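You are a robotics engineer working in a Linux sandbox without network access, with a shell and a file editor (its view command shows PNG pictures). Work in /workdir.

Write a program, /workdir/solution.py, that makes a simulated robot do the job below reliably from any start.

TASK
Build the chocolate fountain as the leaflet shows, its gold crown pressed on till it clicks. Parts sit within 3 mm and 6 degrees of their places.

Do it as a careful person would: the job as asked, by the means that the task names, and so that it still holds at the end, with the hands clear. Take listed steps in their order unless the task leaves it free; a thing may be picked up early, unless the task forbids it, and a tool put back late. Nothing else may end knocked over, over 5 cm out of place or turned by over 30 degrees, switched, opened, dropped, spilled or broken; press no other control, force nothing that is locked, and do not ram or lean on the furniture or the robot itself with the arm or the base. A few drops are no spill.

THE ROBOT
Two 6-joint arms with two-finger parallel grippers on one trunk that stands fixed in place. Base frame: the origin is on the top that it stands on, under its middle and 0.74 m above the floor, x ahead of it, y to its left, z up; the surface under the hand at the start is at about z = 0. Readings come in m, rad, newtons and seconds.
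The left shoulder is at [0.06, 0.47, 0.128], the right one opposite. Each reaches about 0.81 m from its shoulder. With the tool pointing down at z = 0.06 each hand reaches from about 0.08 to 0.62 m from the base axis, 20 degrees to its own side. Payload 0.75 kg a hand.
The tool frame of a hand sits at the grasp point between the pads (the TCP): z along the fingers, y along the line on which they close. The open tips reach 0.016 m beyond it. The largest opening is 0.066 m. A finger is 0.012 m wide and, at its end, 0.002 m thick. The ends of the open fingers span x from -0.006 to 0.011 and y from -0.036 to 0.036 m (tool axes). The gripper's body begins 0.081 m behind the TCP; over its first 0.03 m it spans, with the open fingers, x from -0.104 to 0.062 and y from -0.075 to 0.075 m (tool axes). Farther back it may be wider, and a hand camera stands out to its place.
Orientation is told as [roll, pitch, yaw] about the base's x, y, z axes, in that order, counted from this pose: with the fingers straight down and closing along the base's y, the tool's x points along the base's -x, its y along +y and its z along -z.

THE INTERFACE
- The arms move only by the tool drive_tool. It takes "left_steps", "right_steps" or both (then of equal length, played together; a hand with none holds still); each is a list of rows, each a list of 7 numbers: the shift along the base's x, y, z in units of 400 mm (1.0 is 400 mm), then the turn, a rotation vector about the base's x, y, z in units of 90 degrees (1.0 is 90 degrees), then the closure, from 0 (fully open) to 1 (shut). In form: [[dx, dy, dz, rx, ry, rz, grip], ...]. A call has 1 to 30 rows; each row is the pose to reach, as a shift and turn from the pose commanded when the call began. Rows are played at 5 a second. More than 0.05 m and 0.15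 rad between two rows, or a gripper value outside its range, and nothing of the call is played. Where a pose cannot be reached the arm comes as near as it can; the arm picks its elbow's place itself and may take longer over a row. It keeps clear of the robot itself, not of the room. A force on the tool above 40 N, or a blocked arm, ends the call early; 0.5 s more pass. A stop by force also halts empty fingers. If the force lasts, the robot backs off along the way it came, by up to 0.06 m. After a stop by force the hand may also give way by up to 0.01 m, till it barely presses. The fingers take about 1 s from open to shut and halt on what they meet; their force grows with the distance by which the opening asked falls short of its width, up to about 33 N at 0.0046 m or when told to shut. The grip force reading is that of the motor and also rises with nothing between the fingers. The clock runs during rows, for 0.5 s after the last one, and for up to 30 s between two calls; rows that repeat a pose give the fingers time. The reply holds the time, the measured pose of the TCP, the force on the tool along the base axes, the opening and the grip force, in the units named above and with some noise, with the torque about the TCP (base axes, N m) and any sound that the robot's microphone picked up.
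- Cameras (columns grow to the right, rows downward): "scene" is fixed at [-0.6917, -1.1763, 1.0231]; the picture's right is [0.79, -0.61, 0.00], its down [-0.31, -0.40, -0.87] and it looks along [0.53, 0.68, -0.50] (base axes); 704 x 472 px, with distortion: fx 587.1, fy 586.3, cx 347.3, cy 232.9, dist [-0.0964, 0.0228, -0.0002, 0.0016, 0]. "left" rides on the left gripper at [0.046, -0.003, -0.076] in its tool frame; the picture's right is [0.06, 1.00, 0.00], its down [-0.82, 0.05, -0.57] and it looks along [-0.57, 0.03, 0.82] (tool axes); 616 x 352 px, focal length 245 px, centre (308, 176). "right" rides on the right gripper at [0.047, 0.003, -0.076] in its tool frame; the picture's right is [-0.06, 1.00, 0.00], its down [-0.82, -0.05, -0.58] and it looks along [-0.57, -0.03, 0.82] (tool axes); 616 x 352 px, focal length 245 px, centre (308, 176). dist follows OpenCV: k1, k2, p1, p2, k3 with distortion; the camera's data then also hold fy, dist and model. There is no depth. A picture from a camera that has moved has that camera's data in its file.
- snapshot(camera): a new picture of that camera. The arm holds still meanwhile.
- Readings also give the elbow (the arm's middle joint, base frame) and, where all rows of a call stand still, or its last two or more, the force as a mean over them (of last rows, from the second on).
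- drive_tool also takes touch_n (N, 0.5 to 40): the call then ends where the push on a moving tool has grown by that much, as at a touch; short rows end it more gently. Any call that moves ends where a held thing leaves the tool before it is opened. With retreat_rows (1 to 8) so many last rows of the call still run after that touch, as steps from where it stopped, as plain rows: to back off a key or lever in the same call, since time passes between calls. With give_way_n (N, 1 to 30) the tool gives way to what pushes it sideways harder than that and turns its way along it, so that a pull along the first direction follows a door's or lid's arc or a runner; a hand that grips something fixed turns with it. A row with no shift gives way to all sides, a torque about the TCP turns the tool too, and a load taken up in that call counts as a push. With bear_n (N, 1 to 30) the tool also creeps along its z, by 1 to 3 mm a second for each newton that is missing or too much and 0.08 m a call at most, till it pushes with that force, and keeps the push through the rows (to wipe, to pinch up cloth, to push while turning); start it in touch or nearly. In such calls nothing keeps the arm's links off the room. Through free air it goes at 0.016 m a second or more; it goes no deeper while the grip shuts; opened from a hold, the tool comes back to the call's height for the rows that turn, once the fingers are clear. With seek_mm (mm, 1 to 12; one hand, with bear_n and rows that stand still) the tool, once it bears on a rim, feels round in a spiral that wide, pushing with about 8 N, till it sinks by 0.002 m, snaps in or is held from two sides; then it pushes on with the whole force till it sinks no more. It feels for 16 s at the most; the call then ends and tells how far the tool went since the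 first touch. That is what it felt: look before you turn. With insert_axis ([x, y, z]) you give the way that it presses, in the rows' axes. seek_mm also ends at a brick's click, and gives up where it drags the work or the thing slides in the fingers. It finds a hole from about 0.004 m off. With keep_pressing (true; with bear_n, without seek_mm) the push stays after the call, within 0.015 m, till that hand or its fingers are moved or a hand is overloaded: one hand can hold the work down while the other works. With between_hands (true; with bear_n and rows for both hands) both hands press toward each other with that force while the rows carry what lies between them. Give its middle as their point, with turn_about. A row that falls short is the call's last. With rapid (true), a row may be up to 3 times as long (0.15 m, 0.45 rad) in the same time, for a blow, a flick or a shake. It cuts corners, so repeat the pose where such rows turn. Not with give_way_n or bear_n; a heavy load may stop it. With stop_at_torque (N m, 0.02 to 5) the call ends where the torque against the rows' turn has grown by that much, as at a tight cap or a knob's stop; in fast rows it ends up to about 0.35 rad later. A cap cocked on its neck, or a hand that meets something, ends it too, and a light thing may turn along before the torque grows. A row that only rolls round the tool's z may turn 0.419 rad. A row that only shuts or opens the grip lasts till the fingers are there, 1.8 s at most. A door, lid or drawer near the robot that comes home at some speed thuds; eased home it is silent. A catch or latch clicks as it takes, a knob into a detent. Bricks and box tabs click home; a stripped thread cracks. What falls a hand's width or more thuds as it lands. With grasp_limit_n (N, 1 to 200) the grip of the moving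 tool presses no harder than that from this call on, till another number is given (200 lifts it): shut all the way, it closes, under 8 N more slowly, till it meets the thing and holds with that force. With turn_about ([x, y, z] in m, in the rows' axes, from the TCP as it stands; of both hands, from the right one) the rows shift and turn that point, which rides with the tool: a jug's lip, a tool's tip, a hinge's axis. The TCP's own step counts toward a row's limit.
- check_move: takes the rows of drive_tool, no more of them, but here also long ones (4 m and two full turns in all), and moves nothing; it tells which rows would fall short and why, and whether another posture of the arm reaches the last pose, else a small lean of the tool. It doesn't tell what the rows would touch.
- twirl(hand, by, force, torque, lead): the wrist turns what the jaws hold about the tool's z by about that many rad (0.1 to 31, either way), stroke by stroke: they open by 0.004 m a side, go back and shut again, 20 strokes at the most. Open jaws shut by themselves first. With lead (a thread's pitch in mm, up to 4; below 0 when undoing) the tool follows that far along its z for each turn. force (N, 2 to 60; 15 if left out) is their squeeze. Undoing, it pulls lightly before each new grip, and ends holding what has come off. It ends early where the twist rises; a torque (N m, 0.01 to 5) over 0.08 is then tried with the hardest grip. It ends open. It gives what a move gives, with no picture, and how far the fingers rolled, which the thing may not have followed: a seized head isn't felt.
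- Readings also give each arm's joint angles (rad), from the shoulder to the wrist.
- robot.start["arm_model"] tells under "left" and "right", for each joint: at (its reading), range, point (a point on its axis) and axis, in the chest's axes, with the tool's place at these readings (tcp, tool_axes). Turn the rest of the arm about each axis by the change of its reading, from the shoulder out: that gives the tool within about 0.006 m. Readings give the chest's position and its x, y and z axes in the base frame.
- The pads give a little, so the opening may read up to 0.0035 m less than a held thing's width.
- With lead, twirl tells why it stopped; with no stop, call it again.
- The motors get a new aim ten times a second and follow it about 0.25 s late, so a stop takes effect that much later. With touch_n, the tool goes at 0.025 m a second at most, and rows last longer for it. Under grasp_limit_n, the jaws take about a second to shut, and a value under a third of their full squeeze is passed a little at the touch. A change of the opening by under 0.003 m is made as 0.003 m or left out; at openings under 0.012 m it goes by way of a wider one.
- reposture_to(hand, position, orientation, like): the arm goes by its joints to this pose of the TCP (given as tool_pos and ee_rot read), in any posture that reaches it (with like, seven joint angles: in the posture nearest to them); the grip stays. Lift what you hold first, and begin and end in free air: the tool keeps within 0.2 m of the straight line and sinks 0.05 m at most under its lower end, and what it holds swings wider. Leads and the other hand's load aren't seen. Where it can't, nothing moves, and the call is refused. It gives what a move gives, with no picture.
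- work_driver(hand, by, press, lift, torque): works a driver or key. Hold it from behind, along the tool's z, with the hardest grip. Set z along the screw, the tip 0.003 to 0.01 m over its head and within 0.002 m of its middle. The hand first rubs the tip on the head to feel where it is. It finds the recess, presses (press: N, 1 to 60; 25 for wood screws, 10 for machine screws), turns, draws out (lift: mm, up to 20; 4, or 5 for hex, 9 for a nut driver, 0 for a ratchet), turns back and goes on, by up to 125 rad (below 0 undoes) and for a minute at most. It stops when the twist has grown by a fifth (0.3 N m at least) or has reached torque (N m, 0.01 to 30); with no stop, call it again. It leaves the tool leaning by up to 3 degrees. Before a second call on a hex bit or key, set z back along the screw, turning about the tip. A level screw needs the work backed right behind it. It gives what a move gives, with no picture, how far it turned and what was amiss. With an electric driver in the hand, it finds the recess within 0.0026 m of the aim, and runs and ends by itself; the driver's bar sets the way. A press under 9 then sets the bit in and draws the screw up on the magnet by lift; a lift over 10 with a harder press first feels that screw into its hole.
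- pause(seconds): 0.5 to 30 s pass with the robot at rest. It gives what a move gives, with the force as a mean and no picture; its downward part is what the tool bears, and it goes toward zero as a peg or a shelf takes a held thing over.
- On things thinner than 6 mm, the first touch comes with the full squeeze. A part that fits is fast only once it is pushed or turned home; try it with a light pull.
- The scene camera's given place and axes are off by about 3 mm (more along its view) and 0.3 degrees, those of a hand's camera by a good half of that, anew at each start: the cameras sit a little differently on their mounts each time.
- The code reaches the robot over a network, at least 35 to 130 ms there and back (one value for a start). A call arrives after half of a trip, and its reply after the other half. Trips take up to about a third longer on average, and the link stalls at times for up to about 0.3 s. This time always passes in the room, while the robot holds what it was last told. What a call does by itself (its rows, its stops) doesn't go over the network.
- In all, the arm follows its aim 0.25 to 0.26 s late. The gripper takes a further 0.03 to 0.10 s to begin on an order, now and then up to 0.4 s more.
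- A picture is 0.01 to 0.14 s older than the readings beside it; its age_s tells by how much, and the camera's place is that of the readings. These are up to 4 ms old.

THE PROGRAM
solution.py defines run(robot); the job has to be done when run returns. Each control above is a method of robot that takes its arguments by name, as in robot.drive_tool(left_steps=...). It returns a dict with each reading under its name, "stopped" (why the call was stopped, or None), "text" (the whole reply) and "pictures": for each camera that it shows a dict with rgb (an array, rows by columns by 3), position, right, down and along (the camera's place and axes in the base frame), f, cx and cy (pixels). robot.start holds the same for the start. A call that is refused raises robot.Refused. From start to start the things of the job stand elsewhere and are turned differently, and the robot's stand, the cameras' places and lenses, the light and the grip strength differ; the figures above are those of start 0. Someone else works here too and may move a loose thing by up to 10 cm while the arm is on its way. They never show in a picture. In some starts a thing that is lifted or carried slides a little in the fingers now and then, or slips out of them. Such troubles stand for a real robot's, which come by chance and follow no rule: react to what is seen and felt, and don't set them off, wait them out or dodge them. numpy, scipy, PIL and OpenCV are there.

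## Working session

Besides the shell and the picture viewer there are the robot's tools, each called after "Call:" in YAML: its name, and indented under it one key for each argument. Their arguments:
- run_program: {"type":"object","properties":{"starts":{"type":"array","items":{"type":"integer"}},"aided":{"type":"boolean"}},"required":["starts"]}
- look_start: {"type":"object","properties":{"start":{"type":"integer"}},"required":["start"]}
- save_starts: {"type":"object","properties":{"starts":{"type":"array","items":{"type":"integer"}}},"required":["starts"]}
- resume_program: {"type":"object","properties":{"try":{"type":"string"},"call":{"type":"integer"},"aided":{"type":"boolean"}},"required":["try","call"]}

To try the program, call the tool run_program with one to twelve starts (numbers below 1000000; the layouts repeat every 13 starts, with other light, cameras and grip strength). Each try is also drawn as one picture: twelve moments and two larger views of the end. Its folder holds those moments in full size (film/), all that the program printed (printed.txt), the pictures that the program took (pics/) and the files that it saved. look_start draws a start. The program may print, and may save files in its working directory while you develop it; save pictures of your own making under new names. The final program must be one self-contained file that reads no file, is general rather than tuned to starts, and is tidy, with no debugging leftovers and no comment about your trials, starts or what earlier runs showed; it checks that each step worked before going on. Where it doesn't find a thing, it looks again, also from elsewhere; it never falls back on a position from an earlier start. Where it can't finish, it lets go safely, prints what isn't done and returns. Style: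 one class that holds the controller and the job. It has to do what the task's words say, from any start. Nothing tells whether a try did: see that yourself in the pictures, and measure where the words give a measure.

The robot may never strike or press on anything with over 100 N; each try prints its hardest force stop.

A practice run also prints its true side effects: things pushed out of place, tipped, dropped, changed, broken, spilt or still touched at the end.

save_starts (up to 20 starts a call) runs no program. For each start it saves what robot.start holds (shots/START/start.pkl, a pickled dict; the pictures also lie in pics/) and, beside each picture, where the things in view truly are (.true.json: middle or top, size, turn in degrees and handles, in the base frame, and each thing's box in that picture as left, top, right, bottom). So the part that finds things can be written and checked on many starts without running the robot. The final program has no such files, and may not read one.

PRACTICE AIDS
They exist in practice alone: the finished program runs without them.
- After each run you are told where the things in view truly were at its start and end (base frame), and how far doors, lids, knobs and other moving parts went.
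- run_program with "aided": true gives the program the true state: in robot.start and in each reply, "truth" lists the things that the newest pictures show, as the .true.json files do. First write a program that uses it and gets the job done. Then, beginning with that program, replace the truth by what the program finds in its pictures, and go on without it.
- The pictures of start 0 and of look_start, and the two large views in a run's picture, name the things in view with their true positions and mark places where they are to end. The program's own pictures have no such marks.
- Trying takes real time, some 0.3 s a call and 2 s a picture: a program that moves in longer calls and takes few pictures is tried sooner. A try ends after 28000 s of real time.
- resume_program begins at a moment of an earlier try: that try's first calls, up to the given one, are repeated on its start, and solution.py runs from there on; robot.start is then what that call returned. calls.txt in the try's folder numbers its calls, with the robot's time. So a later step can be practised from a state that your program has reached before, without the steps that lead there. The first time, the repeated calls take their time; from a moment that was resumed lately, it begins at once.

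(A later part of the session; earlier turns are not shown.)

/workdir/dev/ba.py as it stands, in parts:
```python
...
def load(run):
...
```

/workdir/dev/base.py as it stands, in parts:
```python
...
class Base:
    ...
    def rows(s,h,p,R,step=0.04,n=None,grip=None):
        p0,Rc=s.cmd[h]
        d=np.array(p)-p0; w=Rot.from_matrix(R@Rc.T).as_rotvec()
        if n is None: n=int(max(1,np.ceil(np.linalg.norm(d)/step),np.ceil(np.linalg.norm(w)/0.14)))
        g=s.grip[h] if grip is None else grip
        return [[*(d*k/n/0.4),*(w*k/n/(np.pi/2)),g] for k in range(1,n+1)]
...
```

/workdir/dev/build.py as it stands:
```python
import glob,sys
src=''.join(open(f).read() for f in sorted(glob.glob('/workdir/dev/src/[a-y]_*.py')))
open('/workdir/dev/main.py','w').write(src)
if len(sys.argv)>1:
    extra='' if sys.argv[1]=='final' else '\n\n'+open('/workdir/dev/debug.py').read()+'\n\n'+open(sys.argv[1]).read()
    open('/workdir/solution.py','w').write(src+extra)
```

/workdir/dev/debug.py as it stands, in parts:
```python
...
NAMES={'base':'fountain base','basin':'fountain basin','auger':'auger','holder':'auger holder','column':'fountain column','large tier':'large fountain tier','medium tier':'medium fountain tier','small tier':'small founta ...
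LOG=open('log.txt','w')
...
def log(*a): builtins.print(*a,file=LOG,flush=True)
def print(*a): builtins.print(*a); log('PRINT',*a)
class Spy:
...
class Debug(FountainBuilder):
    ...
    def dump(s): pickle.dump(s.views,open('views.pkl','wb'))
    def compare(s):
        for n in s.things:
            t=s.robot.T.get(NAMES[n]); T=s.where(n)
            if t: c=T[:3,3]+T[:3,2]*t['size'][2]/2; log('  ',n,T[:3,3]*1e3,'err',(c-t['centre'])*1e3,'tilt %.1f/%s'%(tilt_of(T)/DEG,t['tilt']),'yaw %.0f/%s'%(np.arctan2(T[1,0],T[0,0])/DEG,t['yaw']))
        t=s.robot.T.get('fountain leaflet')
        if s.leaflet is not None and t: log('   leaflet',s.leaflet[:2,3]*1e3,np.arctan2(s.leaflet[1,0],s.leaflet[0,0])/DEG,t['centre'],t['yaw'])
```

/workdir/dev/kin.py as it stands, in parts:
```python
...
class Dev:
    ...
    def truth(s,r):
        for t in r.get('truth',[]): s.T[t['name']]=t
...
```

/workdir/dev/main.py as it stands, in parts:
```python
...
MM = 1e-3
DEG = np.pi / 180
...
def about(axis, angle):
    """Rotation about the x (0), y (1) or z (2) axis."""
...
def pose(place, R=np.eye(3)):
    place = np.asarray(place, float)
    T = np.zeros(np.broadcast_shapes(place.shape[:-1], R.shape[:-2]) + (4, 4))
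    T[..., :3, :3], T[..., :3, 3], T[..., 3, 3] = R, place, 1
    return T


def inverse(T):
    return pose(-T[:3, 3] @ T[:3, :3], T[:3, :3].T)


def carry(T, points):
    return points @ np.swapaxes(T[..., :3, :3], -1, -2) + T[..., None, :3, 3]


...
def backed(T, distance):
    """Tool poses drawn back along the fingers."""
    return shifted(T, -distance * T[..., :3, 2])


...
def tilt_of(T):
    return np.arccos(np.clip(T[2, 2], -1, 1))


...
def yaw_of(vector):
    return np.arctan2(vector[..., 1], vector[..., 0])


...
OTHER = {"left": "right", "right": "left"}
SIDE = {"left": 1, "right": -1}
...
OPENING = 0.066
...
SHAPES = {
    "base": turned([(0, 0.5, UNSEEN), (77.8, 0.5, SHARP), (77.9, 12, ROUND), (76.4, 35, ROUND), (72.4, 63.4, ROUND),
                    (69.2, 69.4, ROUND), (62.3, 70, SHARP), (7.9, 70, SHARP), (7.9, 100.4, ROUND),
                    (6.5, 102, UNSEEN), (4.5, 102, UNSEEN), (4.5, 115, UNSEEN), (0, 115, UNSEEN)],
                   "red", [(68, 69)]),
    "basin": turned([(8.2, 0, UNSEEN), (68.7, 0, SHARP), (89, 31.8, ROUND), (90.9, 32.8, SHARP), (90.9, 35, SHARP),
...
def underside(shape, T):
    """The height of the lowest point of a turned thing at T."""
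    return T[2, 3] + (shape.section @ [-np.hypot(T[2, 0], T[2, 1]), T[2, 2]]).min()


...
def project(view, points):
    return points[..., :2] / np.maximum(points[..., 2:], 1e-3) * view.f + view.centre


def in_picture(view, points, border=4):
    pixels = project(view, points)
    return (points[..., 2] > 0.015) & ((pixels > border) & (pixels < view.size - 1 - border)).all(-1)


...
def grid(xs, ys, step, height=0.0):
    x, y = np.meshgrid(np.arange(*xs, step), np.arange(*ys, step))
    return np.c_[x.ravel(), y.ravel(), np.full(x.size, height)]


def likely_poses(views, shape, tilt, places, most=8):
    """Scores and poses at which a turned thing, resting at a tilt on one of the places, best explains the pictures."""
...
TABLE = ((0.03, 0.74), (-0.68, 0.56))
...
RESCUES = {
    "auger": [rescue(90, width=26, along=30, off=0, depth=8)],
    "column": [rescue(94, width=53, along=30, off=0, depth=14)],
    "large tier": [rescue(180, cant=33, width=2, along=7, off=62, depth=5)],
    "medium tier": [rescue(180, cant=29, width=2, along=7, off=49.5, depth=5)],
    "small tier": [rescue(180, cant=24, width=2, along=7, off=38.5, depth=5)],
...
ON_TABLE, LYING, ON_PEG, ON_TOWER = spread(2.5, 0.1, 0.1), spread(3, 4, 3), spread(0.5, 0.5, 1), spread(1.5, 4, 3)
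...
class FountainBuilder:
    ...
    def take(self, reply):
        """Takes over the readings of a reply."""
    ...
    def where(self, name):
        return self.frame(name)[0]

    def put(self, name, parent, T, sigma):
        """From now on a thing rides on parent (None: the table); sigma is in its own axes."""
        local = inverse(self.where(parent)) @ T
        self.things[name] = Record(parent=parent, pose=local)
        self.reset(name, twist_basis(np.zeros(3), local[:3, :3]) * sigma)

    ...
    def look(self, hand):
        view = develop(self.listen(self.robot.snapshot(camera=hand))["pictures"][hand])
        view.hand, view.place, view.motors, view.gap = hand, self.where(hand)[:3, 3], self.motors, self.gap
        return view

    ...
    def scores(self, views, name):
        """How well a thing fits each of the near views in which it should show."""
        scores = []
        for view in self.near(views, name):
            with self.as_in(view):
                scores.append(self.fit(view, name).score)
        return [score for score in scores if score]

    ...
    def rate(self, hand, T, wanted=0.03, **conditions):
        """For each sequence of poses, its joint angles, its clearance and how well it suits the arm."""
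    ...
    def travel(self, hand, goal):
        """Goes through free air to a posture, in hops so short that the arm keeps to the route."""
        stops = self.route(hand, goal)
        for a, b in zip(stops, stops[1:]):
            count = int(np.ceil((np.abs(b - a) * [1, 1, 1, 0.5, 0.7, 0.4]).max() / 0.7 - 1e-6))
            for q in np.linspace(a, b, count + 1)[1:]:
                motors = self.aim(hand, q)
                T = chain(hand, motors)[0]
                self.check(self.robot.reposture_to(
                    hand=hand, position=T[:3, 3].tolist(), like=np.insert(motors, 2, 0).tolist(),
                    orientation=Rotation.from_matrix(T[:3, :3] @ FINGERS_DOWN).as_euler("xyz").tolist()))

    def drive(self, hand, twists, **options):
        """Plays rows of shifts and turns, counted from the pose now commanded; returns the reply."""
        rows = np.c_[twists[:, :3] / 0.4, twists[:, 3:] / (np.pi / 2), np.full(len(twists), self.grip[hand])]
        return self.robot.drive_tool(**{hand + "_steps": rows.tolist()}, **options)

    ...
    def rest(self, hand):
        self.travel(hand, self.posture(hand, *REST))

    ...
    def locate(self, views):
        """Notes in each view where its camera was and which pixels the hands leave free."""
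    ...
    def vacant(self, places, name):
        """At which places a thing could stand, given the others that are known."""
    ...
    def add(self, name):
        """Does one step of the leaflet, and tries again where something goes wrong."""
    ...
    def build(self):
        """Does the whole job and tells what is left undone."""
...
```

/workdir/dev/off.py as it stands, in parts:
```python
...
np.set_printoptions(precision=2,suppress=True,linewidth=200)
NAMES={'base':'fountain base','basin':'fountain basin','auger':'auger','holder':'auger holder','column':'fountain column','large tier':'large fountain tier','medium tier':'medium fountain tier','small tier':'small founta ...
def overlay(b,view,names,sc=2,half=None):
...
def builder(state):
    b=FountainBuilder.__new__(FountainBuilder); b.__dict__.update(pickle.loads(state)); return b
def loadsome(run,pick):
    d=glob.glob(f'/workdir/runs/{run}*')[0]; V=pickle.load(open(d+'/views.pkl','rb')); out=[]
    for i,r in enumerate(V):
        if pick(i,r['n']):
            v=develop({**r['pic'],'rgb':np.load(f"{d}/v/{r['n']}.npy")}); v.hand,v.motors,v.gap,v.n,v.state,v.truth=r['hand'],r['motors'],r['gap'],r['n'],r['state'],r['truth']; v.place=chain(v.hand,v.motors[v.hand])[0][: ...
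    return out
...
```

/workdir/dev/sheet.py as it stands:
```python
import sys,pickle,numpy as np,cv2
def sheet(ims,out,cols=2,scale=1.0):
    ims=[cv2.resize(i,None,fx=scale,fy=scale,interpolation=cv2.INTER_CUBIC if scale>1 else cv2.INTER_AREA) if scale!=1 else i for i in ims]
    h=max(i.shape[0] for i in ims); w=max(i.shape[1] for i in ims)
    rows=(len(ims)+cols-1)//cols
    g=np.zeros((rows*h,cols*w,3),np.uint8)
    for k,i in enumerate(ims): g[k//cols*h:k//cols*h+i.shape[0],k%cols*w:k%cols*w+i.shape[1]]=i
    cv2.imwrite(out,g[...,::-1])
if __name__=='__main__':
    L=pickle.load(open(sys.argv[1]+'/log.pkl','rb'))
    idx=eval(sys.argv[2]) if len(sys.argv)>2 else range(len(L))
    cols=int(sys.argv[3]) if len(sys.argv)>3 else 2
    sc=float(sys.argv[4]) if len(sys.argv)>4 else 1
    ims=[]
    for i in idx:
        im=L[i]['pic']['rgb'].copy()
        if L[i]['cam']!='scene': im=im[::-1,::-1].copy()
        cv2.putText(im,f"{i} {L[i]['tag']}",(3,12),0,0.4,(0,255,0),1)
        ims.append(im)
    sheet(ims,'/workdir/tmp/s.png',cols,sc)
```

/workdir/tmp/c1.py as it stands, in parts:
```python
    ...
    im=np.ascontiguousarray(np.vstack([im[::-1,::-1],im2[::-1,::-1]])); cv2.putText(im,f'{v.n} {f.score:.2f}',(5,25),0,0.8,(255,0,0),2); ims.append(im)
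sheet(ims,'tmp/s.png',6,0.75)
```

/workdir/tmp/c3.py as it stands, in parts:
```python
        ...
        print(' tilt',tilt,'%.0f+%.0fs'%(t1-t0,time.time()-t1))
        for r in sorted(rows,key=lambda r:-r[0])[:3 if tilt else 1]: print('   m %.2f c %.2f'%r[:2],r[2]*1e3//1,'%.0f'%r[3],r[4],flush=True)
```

View /workdir/runs/038_start143/film.png

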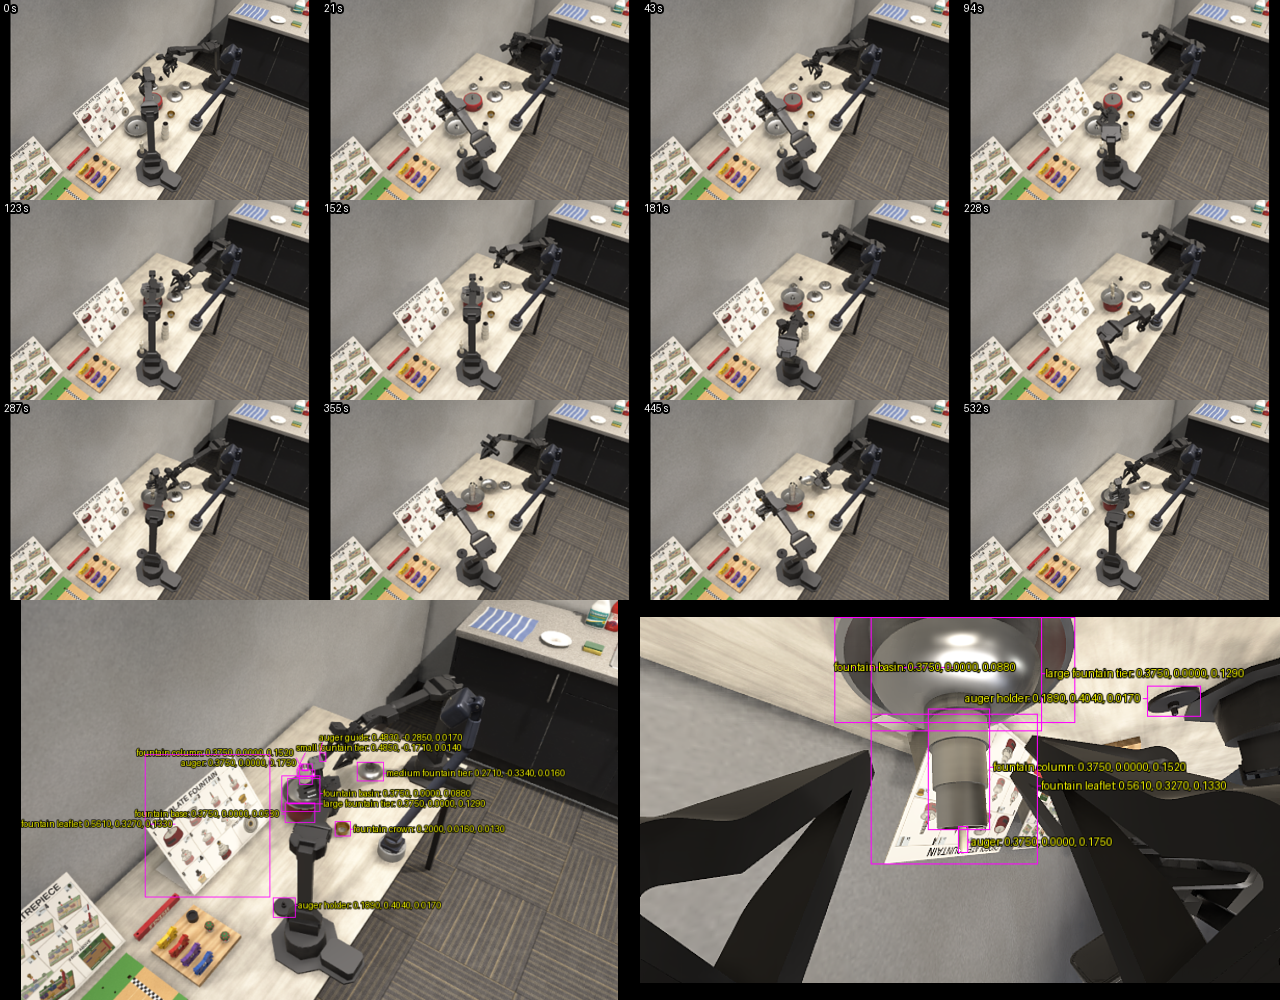

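```bash
cd /workdir && grep REFUSED runs/038_start143/log.txt | cut -c1-600; sed -n 336,462p runs/038_start143/calls.txt | awk '{print $1,$4}' | awk '{if($2!=l){printf "%s %s | ",$1,$2}; l=$2}' | sed 's/reposture_to/R/g; s/snapshot/S/g; s/drive_tool/D/g'; echo; awk '/MARK found/{exit} {print}' runs/038_start143/log.txt | grep -v none | awk '{print $2,$8}' | tail -40 | tr '\n' ';'; cat > tmp/c4.py <<'EOF'
import sys; sys.path.insert(0,'dev')
from off import *
V=loadsome('038_start143',lambda i,n:n<400); print([v.n for v in V])
name='large tier'
for W,reg in ((V[:3],None),(V[:19],TABLE),(V[19:22],None)):
    if not W: continue
    b=builder(W[0].state); p=b.where(name)[:3,3]; reg=reg or p[:2,None]+[-.15,.15]; print('at',p*1e3)
    b.locate(W); places=grid(*reg,4*MM); places=places[b.vacant(places,name)]
    for tilt in (0,180):
        C=likely_poses(W,SHAPES[name],tilt*DEG,places); rows=[]
        for s,T in C:
            b.put(name,None,T,ON_TABLE); sc=b.scores(W,name); rows.append((s/2+sum(sc)/(len(sc)+.5),s,T[:3,3],np.array(sc)))
        for r in sorted(rows,key=lambda r:-r[0])[:2]: print(tilt,'   m %.2f c %.2f'%r[:2],r[2]*1e3//1,r[3],flush=True)
EOF
python3 tmp/c4.py
```

```text
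   ! REFUSED reposture_to it found no way there; nothing moved {'hand': 'left', 'position': [0.3399638807919265, 0.06542706025946336, 0.4724924156013316], 'like': [1.1401903956844914, -0.06374048379644791, 0.0, 1.250932692129724, -0.5892356097716209, 0.8793098734498421, 0.7000083309718914], 'orientation': [-0.295925155060194, -1.1903493705415378, -0.3472552587667904]}
336 S | 337 pause | 338 R | 340 S | 341 R | 345 S | 346 R | 350 S | 351 R | 353 S | 354 R | 355 S | 356 R | 358 S | 359 R | 363 S | 364 R | 365 S | 366 R | 368 S | 369 R | 370 S | 371 R | 372 S | 373 R | 374 S | 375 R | 376 S | 377 R | 378 S | 379 R | 383 S | 384 R | 385 S | 386 R | 388 S | 389 R | 390 S | 391 R | 393 S | 394 R | 395 S | 396 R | 397 S | 398 R | 399 S | 400 check_move | 401 D | 402 R | 405 S | 406 R | 408 S | 409 D | 410 S | 411 D | 412 S | 413 D | 414 S | 415 D | 420 S | 421 D | 423 S | 424 R | 428 S | 429 check_move | 430 D | 431 R | 433 S | 434 D | 435 S | 436 D | 437 S | 438 D | 439 S | 440 D | 444 S | 445 D | 448 R | 450 S | 451 R | 452 pause | 453 D | 454 S | 455 R | 460 S | 461 R | 
355 0.31;358 0.71;383 0.65;385 0.80;388 0.73;390 0.71;393 0.68;395 0.73;397 0.30;399 0.59;353 0.70;355 0.95;358 0.80;383 0.93;388 0.86;390 0.82;393 0.79;395 0.82;397 0.92;399 0.68;353 0.75;355 0.99;358 0.90;383 0.93;385 0.90;388 0.88;390 0.85;393 0.85;395 0.87;399 0.72;353 0.75;355 0.99;358 0.85;383 0.93;385 0.90;388 0.89;390 0.85;393 0.87;395 0.87;399 0.72;[340, 345, 350, 353, 355, 358, 363, 365, 368, 370, 372, 374, 376, 378, 383, 385, 388, 390, 393, 395, 397, 399]
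at [338.68 -42.67   0.  ]
0    m 0.15 c 0.09 [ 387. -144.    0.] [0.11 0.16]
0    m 0.15 c 0.08 [249. -66.   0.] [0.17]
180    m 0.20 c 0.09 [260. -97.  34.] [0.23]
180    m 0.18 c 0.11 [243. -53.  34.] [0.08 0.23]
at [338.68 -42.67   0.  ]
0    m 0.48 c 0.27 [ 375. -247.    0.] [0.23 0.23 0.76 0.24 0.53 0.43 0.24 0.34 0.33]
0    m 0.45 c 0.21 [ 377. -237.    0.] [0.22 0.22 0.68 0.25 0.47 0.37 0.49 0.27]
180    m 1.07 c 0.49 [ 378. -246.   34.] [0.82 0.75 0.99 0.88 0.94 0.9  0.89 0.83 0.85]
180    m 0.91 c 0.28 [ 366. -253.   34.] [0.78 0.68 0.93 0.8  0.9  0.83 0.84 0.78 0.79]
at [ 388.68 -194.17    0.  ]
0    m 0.56 c 0.45 [ 376. -246.    0.] [0.39 0.45]
0    m 0.47 c 0.30 [ 375. -237.    0.] [0.36 0.42]
180    m 0.88 c 0.47 [ 378. -246.   34.] [0.87 0.73]
180    m 0.73 c 0.26 [ 371. -237.   34.] [0.82 0.68]
```

```bash
cd /workdir && cat > tmp/rd.py <<'EOF'
class Dropper(Debug):
    done=()
    def put_on(s,name):
        if name in s.done or name not in RESCUES: return super().put_on(name)
        s.done=s.done+(name,); hand=s.things[name].parent; rng=np.random.default_rng(int(s.reply['time_s']*10))
        want=RESCUES[name][rng.integers(len(RESCUES[name]))].tilt; hold=inverse(s.where(name))@s.where(hand); N=3000; best=None
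        for h in np.arange(0.008,0.25,0.015):
            tilt=want-rng.uniform(0,0.6*(want>3),N)
            R=about(2,rng.uniform(0,7,N))@about(1,tilt)@about(2,rng.uniform(0,7,N)); p=np.c_[rng.uniform(.2,.55,N),rng.uniform(.12,.5,N)*SIDE[hand],np.zeros(N)]
            T=pose(p,R); T[:,2,3]=h-np.array([underside(SHAPES[name],t) for t in T])
            free=s.vacant(p,'basin' if 'tier' in name or name in('auger','column') else 'medium tier'); T=T[free]
            q,space,merit=s.rate(hand,np.stack([T@hold,backed(T@hold,0.07)],1),near=[name],avoid=(),gap=OPENING)
            merit[space<0.008]=-np.inf
            if np.isfinite(merit.max()): best=merit.argmax(); break
        if best is None: print('NODROP',name); return super().put_on(name)
        s.rest(OTHER[hand]); s.travel(hand,q[best,0]); print('DROP',name,'want %.0f'%(want/DEG),'h %.0f'%(h*1e3),(T[best,:2,3]*1e3).round())
        s.grip[hand]=0.0; s.take(s.drive(hand,np.zeros((1,6)))); s.put(name,None,pose(s.where(name)[:3,3]*[1,1,0]),ON_TABLE); s.take(s.robot.pause(seconds=3))
        s.origin=np.eye(4); raise RuntimeError('test drop')
    def search(s,name):
        try: super().search(name)
        finally:
            t=s.robot.T[NAMES[name]]; T=s.where(name); print('FOUND',name,'tilt %.0f'%(tilt_of(T)/DEG),((T[:3,3]+T[:3,2]*SHAPES[name].height/2)*1e3).round(),'true',t['centre'],t['tilt'])
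def run(robot):
    b=Dropper(Spy(robot)); t=time.process_time()
    try: b.build()
    except Exception: traceback.print_exc(); log(traceback.format_exc())
    sys.stdout=LOG; b.compare(); print('cpu',time.process_time()-t); b.dump()
EOF
python3 dev/build.py tmp/rd.py; du -sh runs; df -h /workdir | tail -1
```

```text
13G	runs
/dev/vda        252G   15G   67G  19% /
```

Call:
run_program:
  starts: [105,107,110]
  aided: true

```text
start 105: the program ran to its end; ended at 1669 s after 1475 calls; force stops 0; side effects: none; picture: runs/039_start105/film.png
truly, at the start (base frame, m): fountain basin middle [0.217, 0.223, 0.018], turned -105.0 degrees; auger middle [0.219, 0.389, 0.093], turned -93.0 degrees; fountain column middle [0.409, 0.449, 0.078], turned 158.0 degrees; large fountain tier middle [0.234, -0.208, 0.017], turned 36.0 degrees; medium fountain tier middle [0.312, -0.419, 0.016], turned 34.0 degrees; small fountain tier middle [0.451, -0.156, 0.014], turned -176.0 degrees; auger guide middle [0.474, -0.485, 0.017], turned -7.0 degrees; fountain crown middle [0.485, -0.307, 0.013], turned -177.0 degrees; fountain base middle [0.375, 0.0, 0.058], turned -90.0 degrees; fountain leaflet middle [0.624, 0.157, 0.133], turned -92.0 degrees; auger holder middle [0.219, 0.389, 0.017], turned -93.0 degrees
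truly, at the end (base frame, m): fountain basin middle [0.375, 0.0, 0.088], turned -144.0 degrees; auger middle [0.375, 0.0, 0.175], turned -34.0 degrees; fountain column middle [0.376, 0.0, 0.152], turned 35.0 degrees; large fountain tier middle [0.43, -0.305, 0.024], turned 92.0 degrees; medium fountain tier middle [0.312, -0.419, 0.016], turned 34.0 degrees; small fountain tier middle [0.451, -0.156, 0.014], turned -176.0 degrees; auger guide middle [0.474, -0.485, 0.017], turned -7.0 degrees; fountain crown middle [0.488, -0.31, 0.013], turned 178.0 degrees; auger holder middle [0.214, 0.388, 0.017], turned -93.0 degrees; rose bush middle [0.265, 0.61, 0.033], turned -90.0 degrees; rose bush middle [0.33, 0.61, 0.033], turned -90.0 degrees; podium middle [0.405, 0.61, 0.023], turned -90.0 degrees; parts holder middle [0.338, 0.67, 0.009], turned -90.0 degrees; purple racehorse middle [0.31, 0.715, 0.038], turned -90.0 degrees; red racehorse middle [0.36, 0.715, 0.038], turned -90.0 degrees; yellow racehorse middle [0.41, 0.715, 0.038], turned -90.0 degrees
DROP auger want 90 h 23 [289. 497.]
Trouble with the auger: test drop
FOUND auger tilt 91 [288. 431.  12.] true [0.287, 0.431, 0.013] 90
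DROP column want 94 h 8 [289. 467.]
Trouble with the column: test drop
FOUND column tilt 94 [367. 472.  25.] true [0.366, 0.473, 0.025] 94
DROP large tier want 180 h 128 [ 383. -281.]
Trouble with the large tier: test drop
FOUND large tier tilt 0 [ 383. -281.   17.] true [0.43, -0.305, 0.024] 164
Trouble with the large tier: the large tier is not to be found
FOUND large tier tilt 0 [ 383. -281.   17.] true [0.43, -0.305, 0.024] 164
Trouble with the large tier: the large tier is not to be found
FOUND large tier tilt 0 [ 383. -281.   17.] true [0.43, -0.305, 0.024] 164
Trouble with the large tier: the large tier is not to be found
FOUND large tier tilt 0 [ 383. -281.   17.] true [0.43, -0.305, 0.024] 164
Trouble with the large tier: the large tier is not to be found
FOUND large tier tilt 0 [ 383. -281.   17.] true [0.43, -0.305, 0.024] 164
Trouble with the large tier: the large tier is not to be found
FOUND large tier tilt 0 [ 383. -281.   17.] true [0.43, -0.305, 0.024] 164
Trouble with the large tier: the large tier is not to be found
FOUND large tier tilt 0 [ 383. -281.   17.] true [0.43, -0.305, 0.024] 164
Trouble with the large tier: the large tier is not to be found
FOUND large tier tilt 0 [ 383. -281.   17.] true [0.43, -0.305, 0.024] 164
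Trouble with the large tier: the large tier is not to be found
FOUND large tier tilt 0 [ 383. -281.   17.] true [0.43, -0.305, 0.024] 164
Trouble with the large tier: the large tier is not to be found
Giving up: the large tier could not be put on
Not done: large tier, medium tier, small tier, crown, guide

start 107: the program ran to its end; ended at 625 s after 427 calls; force stops 0; side effects: none; picture: runs/039_start107/film.png
truly, at the start (base frame, m): fountain basin middle [0.292, 0.222, 0.018], turned 93.0 degrees; auger middle [0.123, 0.263, 0.093], turned -81.0 degrees; fountain column middle [0.375, 0.506, 0.078], turned -112.0 degrees; large fountain tier middle [0.229, -0.192, 0.017], turned -88.0 degrees; medium fountain tier middle [0.221, -0.379, 0.016], turned 48.0 degrees; small fountain tier middle [0.387, -0.177, 0.014], turned 56.0 degrees; auger guide middle [0.518, -0.28, 0.017], turned -113.0 degrees; fountain crown middle [0.482, -0.403, 0.013], turned 120.0 degrees; fountain base middle [0.275, 0.0, 0.058], turned -90.0 degrees; fountain leaflet middle [0.533, 0.239, 0.133], turned -88.0 degrees; auger holder middle [0.123, 0.263, 0.017], turned -81.0 degrees
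truly, at the end (base frame, m): fountain basin middle [0.275, -0.001, 0.088], turned 113.0 degrees; auger middle [0.145, 0.346, 0.013], turned 163.0 degrees; fountain column middle [0.375, 0.506, 0.078], turned -112.0 degrees; large fountain tier middle [0.229, -0.192, 0.017], turned -88.0 degrees; medium fountain tier middle [0.221, -0.379, 0.016], turned 48.0 degrees; small fountain tier middle [0.387, -0.177, 0.014], turned 56.0 degrees; auger guide middle [0.518, -0.28, 0.017], turned -113.0 degrees; fountain crown middle [0.482, -0.403, 0.013], turned 120.0 degrees; rose bush middle [0.23, 0.61, 0.033], turned -90.0 degrees; podium middle [0.305, 0.61, 0.023], turned -90.0 degrees; rose bush middle [0.165, 0.61, 0.033], turned -90.0 degrees; auger holder middle [0.122, 0.266, 0.017], turned -81.0 degrees; fountain leaflet middle [0.533, 0.239, 0.133], turned -88.0 degrees; parts holder middle [0.238, 0.67, 0.009], turned -90.0 degrees; red racehorse middle [0.26, 0.715, 0.038], turned -90.0 degrees; yellow racehorse middle [0.31, 0.715, 0.038], turned -90.0 degrees
DROP auger want 90 h 38 [243. 392.]
Trouble with the auger: test drop
FOUND auger tilt 90 [148. 345.  12.] true [0.145, 0.346, 0.013] 90
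Trouble with the auger: no hand can get at the auger
FOUND auger tilt 89 [149. 345.  11.] true [0.145, 0.346, 0.013] 90
Trouble with the auger: no hand can get at the auger
FOUND auger tilt 89 [150. 345.  10.] true [0.145, 0.346, 0.013] 90
Trouble with the auger: no hand can get at the auger
FOUND auger tilt 89 [150. 346.  11.] true [0.145, 0.346, 0.013] 90
Trouble with the auger: no hand can get at the auger
FOUND auger tilt 89 [149. 346.  11.] true [0.145, 0.346, 0.013] 90
Trouble with the auger: no hand can get at the auger
FOUND auger tilt 90 [150. 346.  10.] true [0.145, 0.346, 0.013] 90
Trouble with the auger: no hand can get at the auger
FOUND auger tilt 89 [150. 346.  11.] true [0.145, 0.346, 0.013] 90
Trouble with the auger: no hand can get at the auger
FOUND auger tilt 89 [149. 347.  11.] true [0.145, 0.346, 0.013] 90
Trouble with the auger: no hand can get at the auger
FOUND auger tilt 90 [150. 347.  11.] true [0.145, 0.346, 0.013] 90
Trouble with the auger: no hand can get at the auger
Giving up: the auger could not be put on
Not done: auger, column, large tier, medium tier, small tier, crown, guide

start 110: the program ran to its end; ended at 1820 s after 1160 calls; force stops 0; side effects: none; picture: runs/039_start110/film.png
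truly, at the start (base frame, m): fountain basin middle [0.169, 0.098, 0.018], turned -79.0 degrees; auger middle [0.205, 0.294, 0.093], turned -123.0 degrees; fountain column middle [0.383, 0.339, 0.078], turned -41.0 degrees; large fountain tier middle [0.095, -0.179, 0.017], turned 82.0 degrees; medium fountain tier middle [0.41, -0.536, 0.016], turned 57.0 degrees; small fountain tier middle [0.449, -0.268, 0.014], turned 173.0 degrees; auger guide middle [0.236, -0.332, 0.017], turned 177.0 degrees; fountain crown middle [0.5, -0.39, 0.013], turned 6.0 degrees; rose bush middle [0.33, 0.51, 0.033], turned -90.0 degrees; podium middle [0.405, 0.51, 0.023], turned -90.0 degrees; rose bush middle [0.265, 0.51, 0.033], turned -90.0 degrees; yellow racehorse middle [0.41, 0.615, 0.038], turned -90.0 degrees; red racehorse middle [0.36, 0.615, 0.038], turned -90.0 degrees; parts holder middle [0.338, 0.57, 0.009], turned -90.0 degrees; finish banner middle [0.51, 0.57, 0.013], turned -90.0 degrees; fountain base middle [0.375, -0.1, 0.058], turned -90.0 degrees
truly, at the end (base frame, m): fountain basin middle [0.374, -0.1, 0.088], turned -115.0 degrees; auger middle [0.3, -0.013, 0.013], turned -82.0 degrees; fountain column middle [0.383, 0.339, 0.078], turned -41.0 degrees; large fountain tier middle [0.095, -0.179, 0.017], turned 82.0 degrees; medium fountain tier middle [0.41, -0.536, 0.016], turned 57.0 degrees; small fountain tier middle [0.449, -0.268, 0.014], turned 173.0 degrees; auger guide middle [0.236, -0.332, 0.017], turned 177.0 degrees; fountain crown middle [0.5, -0.39, 0.013], turned 6.0 degrees; rose bush middle [0.265, 0.51, 0.033], turned -90.0 degrees; rose bush middle [0.33, 0.51, 0.033], turned -90.0 degrees; auger holder middle [0.201,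 0.295, 0.017], turned -123.0 degrees; podium middle [0.405, 0.51, 0.023], turned -90.0 degrees; parts holder middle [0.338, 0.57, 0.009], turned -90.0 degrees; fountain base middle [0.375, -0.1, 0.058], turned -90.0 degrees; finish banner middle [0.51, 0.57, 0.013], turned -90.0 degrees
DROP auger want 90 h 8 [358. 191.]
Trouble with the auger: test drop
FOUND auger tilt 88 [284. 193.  13.] true [0.282, 0.199, 0.013] 90
Trouble with the auger: the auger has slipped
FOUND auger tilt 0 [330.  60.  72.] true [0.3, -0.013, 0.013] 90
Trouble with the auger: the auger is not to be found
FOUND auger tilt 0 [330.  60.  72.] true [0.3, -0.013, 0.013] 90
Trouble with the auger: the auger is not to be found
FOUND auger tilt 0 [330.  60.  72.] true [0.3, -0.013, 0.013] 90
Trouble with the auger: the auger is not to be found
FOUND auger tilt 0 [330.  60.  72.] true [0.3, -0.013, 0.013] 90
Trouble with the auger: the auger is not to be found
FOUND auger tilt 0 [330.  60.  72.] true [0.3, -0.013, 0.013] 90
Trouble with the auger: the auger is not to be found
FOUND auger tilt 0 [330.  60.  72.] true [0.3, -0.013, 0.013] 90
Trouble with the auger: the auger is not to be found
FOUND auger tilt 0 [330.  60.  72.] true [0.3, -0.013, 0.013] 90
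Trouble with the auger: the auger is not to be found
FOUND auger tilt 0 [330.  60.  72.] true [0.3, -0.013, 0.013] 90
Trouble with the auger: the auger is not to be found
Giving up: the auger could not be put on
Not done: auger, column, large tier, medium tier, small tier, crown, guide
```

```bash
cd /workdir && awk '/FOUND auger tilt 88/{f=1} f{print} /RECOVER/&&f{exit}' runs/039_start110/log.txt | grep -v "every row" | cut -c1-170 | awk '!/^    fit/ || NR%2' | head -60; grep -n "MARK\|RECOVER" runs/039_start110/log.txt | head -12
```

```text
PRINT FOUND auger tilt 88 [284. 193.  13.] true [0.282, 0.199, 0.013] 90
PLAN auger left tilt 30 yaw 12 w 26 direct True q [33.7 29.2 96.5 21.5 77.7 36.3]
  drive 229 left cmd [0. 0. 0.] [0. 0. 0.] got [-0.7  0.9  0.8] [ 0.  -0.4  0.1] gap 51.9 F [-2.1 -1.4 -3.4]  
    guess auger on None 1 views 1 poses -> True [355.2 207.1  10.6] yaw -82
    fit 234 left auger+0 n0 sc 0.80 sur 3.3 [ 0.1  1.3 -3. ] [-1.2 -0.6 -1.5]
    guess auger on None 1 views 1 poses -> True [355.2 207.2  10.8] yaw -81
    fit 236 left auger+0 n0 sc 0.74 sur 0.2 [-0.  -0.7 -0.3] [-0.5  2.5 -0.1]
  drive 237 left cmd [ 0.5 -1.  -4.1] [-0.  0.  0.] got [ 1.2 -0.7 -3. ] [-0.3  0.9  0.1] gap 51.9 F [-10.4   6.7  -0.4]  
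    guess auger on None 1 views 1 poses -> True [355.1 207.2  10.9] yaw -80
    fit 238 left auger+0 n0 sc 0.75 sur 0.2 [ 0.3 -0.3 -0.5] [ 0.6 -6.5 -0.9]
  drive 239 left cmd [-22.   -5.1 -40.3] [ 0. -0.  0.] got [-17.4  -4.7 -37.7] [-0.  -0.7  0.7] gap 51.9 F [ 2.6 -1.2  4.1]  
    guess auger on None 1 views 1 poses -> True [354.9 207.1  11. ] yaw -118
    fit 240 left auger+0 n0 sc 0.79 sur 2.4 [ 0.6  1.8 -1.4] [-0.5 -6.6 -0.8]
  drive 241 left cmd [-16.3  -3.  -25.5] [ 0. -0.  0.] got [-16.6  -4.2 -24.7] [0.2 0.1 0.2] gap 51.9 F [ 3.6 -1.1  4.7]  
    guess auger on None 1 views 1 poses -> True [355.5 207.2  11.2] yaw -79
    fit 242 left auger+0 n0 sc 0.72 sur 1.7 [ 0.  -0.5 -1.4] [-0.3  0.2  0.1]
  drive 243 left cmd [-4.9 -0.  -8.4] [ 0. -0. -0.] got [-5.   0.8 -8. ] [ 0.1 -0.1  0.2] gap 51.9 F [ 2.5 -1.2  4.3]  
  drive 244 left cmd [-2.2 -1.3 -4.7] [ 0. -0. -0.] got [-1.7 -2.2 -5. ] [ 0.  -0.1 -0. ] gap 51.9 F [ 3.4 -1.7  4.2]  
  drive 245 left cmd [-1.9  0.5 -2.4] [ 0. -0. -0.] got [-2.3  0.4 -2.4] [0.  0.1 0.1] gap 51.9 F [ 2.9 -1.6  4.3]  
  drive 246 left cmd [0. 0. 0.] [0. 0. 0.] got [ 0.1 -0.1 -0.7] [-0.2  0.   0.1] gap 25.1 F [ 4.5 -1.5  7.4]  
    fit 247 left auger+0 n0 sc 0.73 sur 0.1 [-1.1  0.2 -0.4] [-0.2  1.4  0.5]
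  drive 248 left cmd [-0.   0.  61.2] [0. 0. 0.] got [-6.   2.3 45.2] [ 0.8  2.2 -0.7] gap 25.1 F [-1.2  1.3 -7.5]  
  drive 249 left cmd [ 6.  -2.3 16. ] [-0.8 -2.2  0.7] got [ 6.  -2.1 15.3] [-0.4 -2.2  0.7] gap 25.1 F [ 0.6 -1.5 -6.4]  
    fit 250 left auger+0 n0 sc 0.68 sur 0.0 [ 0. -0. -0.] [-0.1 -0.7 -0.1]
MARK picked auger call 250 t=327.3
   ! 252 reposture_to stopped (left hand): the held thing left the tool; the commanded pose is now the measured one ['heard: thud', 'stopped (left hand): the held thing l
PRINT Trouble with the auger: the auger has slipped
RECOVER 252 auger
497:MARK explored call 65 t=58.1
524:MARK picked basin call 87 t=111.7
595:MARK added basin call 131 t=149.1
629:MARK picked auger call 156 t=183.3
633:RECOVER 163 auger
846:MARK picked auger call 250 t=327.3
849:RECOVER 252 auger
1230:RECOVER 366 auger
1564:RECOVER 479 auger
1898:RECOVER 592 auger
2267:RECOVER 705 auger
2607:RECOVER 817 auger
```

```bash
cd /workdir && awk '/FOUND auger/{f=1} f{print} /MARK added auger/{exit}' runs/039_start105/log.txt | grep -E "PLAN|MARK|!|got.*gap" | grep -v "every row" | cut -c1-130 | head -36;  awk '/FOUND column/{f=1} f{print} /MARK added column/{exit}' runs/039_start105/log.txt | grep -E "PLAN|MARK|!" | grep -v "every row" | cut -c1-130
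```

```text
PLAN auger left tilt 0 yaw -93 w 26 direct True q [  0.2  -8.3 143.5   0.1  44.6 -92.8]
  drive 229 left cmd [0. 0. 0.] [0. 0. 0.] got [-0.5  0.5  0.7] [-0.2 -0.2 -0. ] gap 52.1 F [ 2.9 -1.3  2.8]  
  drive 237 left cmd [-0.2 -0.3  3.1] [-0. -0. -0.] got [-1.3 -0.4  1.1] [ 0.1 -0.  -0.1] gap 52.1 F [ 5.7  1.5 -4.6]  
  drive 239 left cmd [  1.1  -0.3 -42.9] [-0. -0.  0.] got [  2.8   0.1 -35.4] [ 0.2 -1.3  0.4] gap 52.1 F [ 1.5 -0.2  6. ]  
  drive 241 left cmd [ -1.9  -0.7 -34.2] [-0.  0. -0.] got [ -2.3  -0.  -34.1] [0.2 0.  0.2] gap 52.1 F [2.1 0.5 6.8]  
  drive 243 left cmd [ 0.3 -1.  -9.9] [-0.  0. -0.] got [  0.1  -0.7 -10.3] [0.1 0.  0.1] gap 52.1 F [1.6 0.5 6. ]  
  drive 244 left cmd [ 0.2 -0.3 -4.5] [-0.  0. -0.] got [ 0.  -0.2 -4.4] [0. 0. 0.] gap 52.1 F [2.3 0.9 6.5]  
  drive 245 left cmd [ 0.2 -0.1 -3.1] [-0.  0. -0.] got [ 0.2 -0.1 -3.5] [ 0.   0.1 -0. ] gap 52.1 F [1.3 0.  6.2]  
  drive 246 left cmd [0. 0. 0.] [0. 0. 0.] got [-0.3 -0.  -0.5] [0.  0.1 0. ] gap 25.0 F [ 0.4 -1.1  9.5]  
  drive 248 left cmd [-0.   0.  60.8] [0. 0. 0.] got [-4.7 -0.7 51.6] [-0.2  1.8 -0.3] gap 25.0 F [ -0.2  -0.9 -10.2]  
MARK picked auger call 249 t=373.0
MARK held out auger call 254 t=381.9
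PLAN auger right tilt 65 yaw 32 w 26 direct True q [44.2 15.4 74.8 63.7 74.5 -4.7]
  drive 256 right cmd [0. 0. 0.] [0. 0. 0.] got [ 0.  -0.2  0.1] [ 0.3  0.1 -0.1] gap 52.1 F [0.4 2.4 0.8]  
  drive 260 right cmd [1.1 3.3 1.8] [ 0.  0. -0.] got [1.1 4.3 1.9] [ 0.3 -0.1  0.2] gap 52.1 F [-11.5  -9.6  -6.2]  
  drive 262 right cmd [-18.   34.9 -19.7] [ 0.  0. -0.] got [-17.   36.5 -14.4] [ 0.3 -0.2 -0.1] gap 52.1 F [ 0.4 -1.3  3.7]  
  drive 264 right cmd [-12.3  20.3 -16.8] [ 0.  0. -0.] got [-12.2  20.4 -16.4] [-0.1  0.2 -0.3] gap 52.1 F [1.9 0.6 5.7]  
  drive 266 right cmd [-4.2  7.6 -4.7] [0. 0. 0.] got [-3.8  7.1 -4.5] [-0.  0. -0.] gap 52.1 F [1.4 0.3 4.3]  
  drive 267 right cmd [-2.4  4.5 -2.4] [0. 0. 0.] got [-2.3  4.8 -3. ] [-0.  0. -0.] gap 52.1 F [2.6 1.2 5.5]  
  drive 268 right cmd [-1.3  2.1 -0.7] [0. 0. 0.] got [-1.7  1.9 -1.6] [-0.1 -0.   0.1] gap 52.1 F [-0.3 -2.3  2.5]  
  drive 269 right cmd [0. 0. 0.] [0. 0. 0.] got [-0.4  0.5  0.4] [0.2 0.1 0. ] gap 24.8 F [0.9 0.5 5.5]  
  drive 271 left cmd [0. 0. 0.] [0. 0. 0.] got [ 0.5  0.2 -0.7] [ 0.2 -0.2  0.1] gap 39.9 F [-3.5  9.5 -6.4]  
  drive 272 left cmd [-13.4  45.9  51.1] [0. 0. 0.] got [-12.9  39.3  38.2] [ 1.5  0.8 -0.4] gap 39.9 F [-1.  -0.3 -8.2]  
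  drive 273 left cmd [-0.5  6.6 12.9] [-1.5 -0.8  0.4] got [-1.4  6.8 15.4] [-1.6 -0.8 -0. ] gap 39.9 F [ 1.5 -5.2  0.4]  
MARK picked auger call 276 t=412.4
  drive 283 right cmd [  1.9   2.  -13.4] [-0.6  0.8  0.4] got [  0.9   1.5 -13.3] [-0.5  0.9  0.1] gap 24.8 F [-3.1 -3.7  0.6]  |
  drive 284 right cmd [ 1.2  0.5 -9.4] [-0. -0.  0.] got [ 1.7  0.9 -7.5] [-0.2 -0.3  0.1] gap 24.8 F [2.1 2.6 6. ]  | h 36.9 asid
  drive 287 right cmd [-0.7  0.1 -7. ] [0. 0. 0.] got [-0.1 -0.7 -8.4] [-0.   0.1 -0.2] gap 24.8 F [3.  3.  5.6]  | h 28.1 aside -
  drive 288 right cmd [-0.4  0.7 -4.5] [0. 0. 0.] got [ 0.7  0.4 -3.6] [-0.  -0.  -0.1] gap 24.8 F [2.7 2.4 6.2]  | h 24.5 aside -
  drive 291 right cmd [-1.   0.2 -3.5] [0. 0. 0.] got [-0.2 -0.1 -3.1] [-0.   0.  -0.2] gap 24.8 F [2.9 1.7 6.1]  | h 21.5 aside -
  drive 292 right cmd [-0.5  0.2 -2.5] [0. 0. 0.] got [-0.8  0.5 -3.7] [-0.  0. -0.] gap 24.8 F [2.7 2.2 4.7]  | h 17.8 aside 0.04
  drive 295 right cmd [ 0.1 -0.1 -1.4] [ 0. -0.  0.] got [ 0.1 -0.1 -1. ] [-0.  -0.  -0.1] gap 24.8 F [3.2 2.5 6.1]  | h 16.7 asid
  drive 296 right cmd [-0.  -0.  -1.1] [0. 0. 0.] got [ 0.   0.2 -0.3] [-0.  0. -0.] gap 24.8 F [1.6 3.1 5.1]  | h 16.4 aside -0.0
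  drive 297 right cmd [-0.  -0.1 -1. ] [0. 0. 0.] got [-0.2  0.1 -1.5] [ 0.  -0.   0.2] gap 24.8 F [2.7 2.8 5.7]  | h 14.9 aside 0
  drive 300 right cmd [ 0.1 -0.2 -1. ] [0. 0. 0.] got [-0.1 -0.6 -2. ] [-0.  -0.  -0.1] gap 24.8 F [1.7 2.7 5.2]  | h 13.0 aside 0
  drive 303 right cmd [ 0.1 -0.  -6. ] [0. 0. 0.] got [ 0.  -0.1 -4.8] [-0.  -0.  -0.1] gap 24.8 F [3.5 3.  5.5]  | h 8.2 aside 0.
PLAN column left tilt 15 yaw -9 w 53 direct True q [ -4.  -11.9 146.6   6.2  30.8 -17.5]
MARK picked column call 423 t=596.5
MARK held out column call 428 t=605.2
PLAN column right tilt 64 yaw 1 w 48 direct True q [52.1  0.4 97.5 58.9 40.6 18.9]
MARK picked column call 449 t=628.9
MARK added column call 520 t=694.5
```

```bash
cd /workdir && cat > tmp/c5.py <<'EOF'
import sys; sys.path.insert(0,'dev')
from off import *
run,name,a,z=sys.argv[1],sys.argv[2],int(sys.argv[3]),int(sys.argv[4])
V=loadsome(run,lambda i,n:a<=n<=z); print([v.n for v in V]); t=V[-1].truth[NAMES[name]]; print(t)
b=builder(V[-1].state); b.locate(V); c=np.array(t['centre']); ims=[]
for v in V:
    p=carry(inverse(v.camera),c[None])
    if in_picture(v,p)[0] and np.linalg.norm(p)<0.5:
        u=project(v,p)[0].astype(int); k=70
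        im=cv2.copyMakeBorder(v.image.clip(0,255).astype(np.uint8),k,k,k,k,0)[u[1]:u[1]+2*k,u[0]:u[0]+2*k][::-1,::-1]
        im=cv2.resize(im,None,fx=2,fy=2,interpolation=cv2.INTER_CUBIC); cv2.putText(im,str(v.n),(5,20),0,0.6,(255,255,0),2); ims.append(im)
sheet(ims[:12],'tmp/s.png',4,1)
places=grid(*(c[:2,None]+[-.1,.1]),4*MM); places=places[b.vacant(places,name)]
for tilt in [0]+[w.tilt for w in RESCUES[name]]:
    C=likely_poses(V,SHAPES[name],tilt,places); rows=[]
    for s,T in C:
        b.put(name,None,T,LYING if abs(T[2,2])<0.9 else ON_TABLE); sc=b.scores(V,name); rows.append((s/2+sum(sc)/(len(sc)+.5),s,T[:3,3]+T[:3,2]*SHAPES[name].height/2,yaw_of(T[:3,2])/DEG,np.array(sc)))
    for r in sorted(rows,key=lambda r:-r[0])[:3 if tilt else 1]: print('%.0f'%(tilt/DEG),'   m %.2f c %.2f'%r[:2],r[2]*1e3//1,'%.0f'%r[3],r[4],flush=True)
EOF
python3 tmp/c5.py 039_start110 auger 252 365
```

```text
[261, 264, 268, 271, 273, 276, 279, 281, 284, 286, 289, 291, 293, 295, 299, 301, 304, 306, 309, 311, 313, 315, 319, 321, 324, 329, 331, 334, 336, 339, 341, 343, 345, 350, 352, 355, 357, 360, 362, 364]
{'name': 'auger', 'centre': [0.3, -0.013, 0.013], 'size': [0.027, 0.027, 0.145], 'yaw': -82.0, 'tilt': 90, 'foot_top_z': [-0.004, 0.031]}
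0    m 0.24 c 0.04 [328.   3.  72.] 0 [0.2  0.26 0.26 0.24 0.31 0.05 0.19 0.33]
90    m 0.66 c 0.08 [294. -21.  13.] -171 [0.63 0.69 0.56 0.79 0.71 0.76 0.49]
90    m 0.63 c 0.07 [308. -20.  13.] -177 [0.63 0.71 0.58 0.74 0.51 0.7  0.75 0.41]
90    m 0.36 c 0.10 [298. -81.  13.] -82 [0.29 0.3  0.34 0.4  0.3  0.25 0.38 0.34 0.33 0.32 0.28 0.35]
```

View /workdir/tmp/s.png

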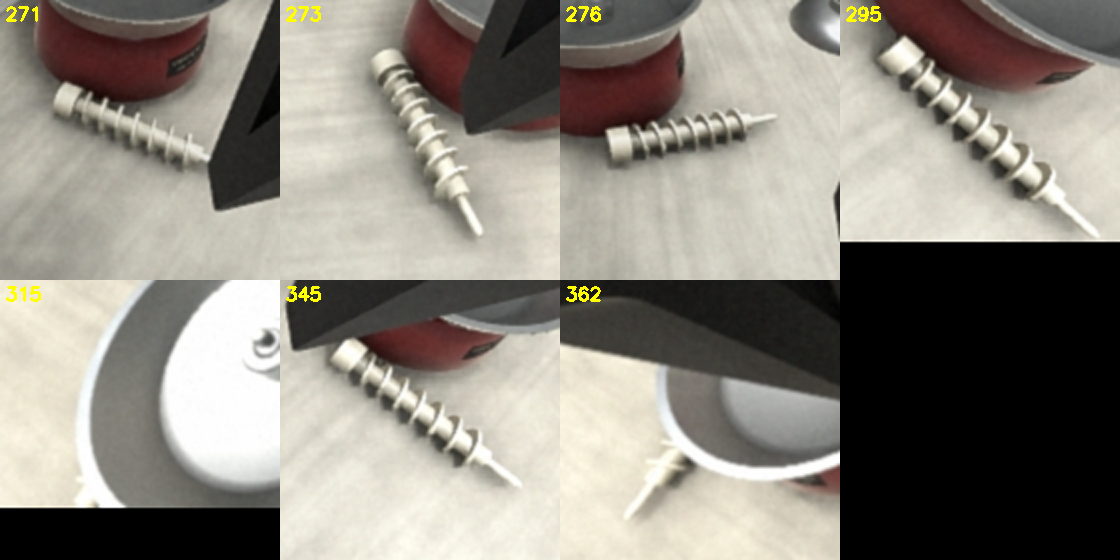

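```bash
cd /workdir && cat > tmp/so.py <<'EOF'
import glob,re,pickle,sys,numpy as np
sys.path.insert(0,'dev'); from off import *
for f in sorted(glob.glob('runs/*/log.txt')):
    L=open(f).read().split('\n'); seen=set()
    for i,l in enumerate(L):
        m=re.match(r'PRINT Trouble with the (.*?): (.*(slipped|left the tool).*)',l)
        if m and m.group(1) not in seen:
            name=m.group(1); seen.add(name)
            n=next((int(x.split()[1]) for x in L[i:] if x.startswith('RECOVER')),0)
            pk=[x for x in L[:i] if x.startswith(('MARK picked','PLAN'))][-1:]
            try:
                V=pickle.load(open(f[:-7]+'views.pkl','rb')); a=[v for v in V if v['n']<n-25][-1]['truth'].get(NAMES[name]); W=[v for v in V if v['n']>n]; z=W[min(2,len(W)-1)]['truth'].get(NAMES[name]); base=V[0]['truth'].get(NAMES['base']) or V[20]['truth'].get(NAMES['base'])
                print(f[5:-8],name,'call',n,pk[0][:32],'| from',a['centre'],'to',z['centre'],z['tilt'],'base',base['centre'][:2])
            except Exception as e: print(f,name,n,pk,type(e))
EOF
python3 tmp/so.py; ls runs/*/log.txt | wc -l
```

```text
030_start113 basin call 123 MARK picked basin call 94 t=122. | from [0.365, 0.267, 0.076] to [0.373, 0.054, 0.171] 0 base [0.375, 0.05]
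037_start143 large tier call 328 MARK picked large tier call 326  | from [0.279, -0.175, 0.017] to [0.379, -0.243, 0.017] 180 base [0.375, 0.0]
037_start214 column call 330 PLAN column left tilt 66 yaw 60  | from [0.369, -0.095, 0.162] to [0.334, 0.19, 0.026] 90 base [0.375, -0.1]
039_start110 auger call 252 MARK picked auger call 250 t=327 | from [0.282, 0.199, 0.013] to [0.3, -0.013, 0.013] 90 base [0.375, -0.1]
69
```

```bash
cd /workdir && grep -l "thud\|left the tool\|slipped" runs/*/log.txt runs/*/printed.txt 2>/dev/null | tr '\n' ' '; echo; for f in $(grep -l "thud\|left the tool" runs/0[0-3][0-8]*/log.txt); do echo "== $f"; grep -B3 -m1 "thud\|left the tool" $f | grep -v "fit " | cut -c1-150; grep -A400 -m1 "thud\|left the tool" $f | grep -m1 "MOVED"; done 2>/dev/null | head -70; ls runs | wc -l
```

```text
runs/021_start0/log.txt runs/029_start108/log.txt runs/029_start110/log.txt runs/030_start113/log.txt runs/033_start132/log.txt runs/037_start143/log.txt runs/037_start214/log.txt runs/039_start110/log.txt runs/030_start113/printed.txt runs/032_start203/printed.txt runs/036_start214/printed.txt runs/037_start143/printed.txt runs/037_start214/printed.txt runs/039_start110/printed.txt 
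== runs/021_start0/log.txt
MARK picked large tier call 298
   ! 299 reposture_to stopped (right hand): the held thing left the tool; the commanded pose is now the measured one ['heard: thud', 'stopped (right h
== runs/033_start132/log.txt
MARK picked auger call 223 t=280.6
  drive 224 left cmd [0. 0. 0.] [0. 0. 0.] got [ 0.  -0.2  0.4] [-0.1 -0.  -0. ] gap 40.0 F [-0.9 -2.  -4.5]  
   ! 225 drive_tool None ['heard: thud']
== runs/037_start143/log.txt
MARK picked large tier call 326 t=346.2
PRINT Trouble with the large tier: the large tier has slipped
RECOVER 328 large tier
   ! 329 pause None ['heard: thud, thud']
== runs/037_start214/log.txt
   MOVED 330 auger [0.371, -0.015, 0.177] [0.312, 0.157, 0.073] 54
   MOVED 330 fountain base [0.393, -0.056, 0.067] [0.421, -0.024, 0.058] 0
   MOVED 330 fountain leaflet [0.594, 0.055, 0.133] [0.607, 0.057, 0.133] 0
   ! 330 reposture_to stopped (left hand): the held thing left the tool; the commanded pose is now the measured one ['heard: thud', 'stops so far: 1, 
   MOVED 331 auger [0.312, 0.157, 0.073] [0.317, 0.219, 0.023] 90
101
```

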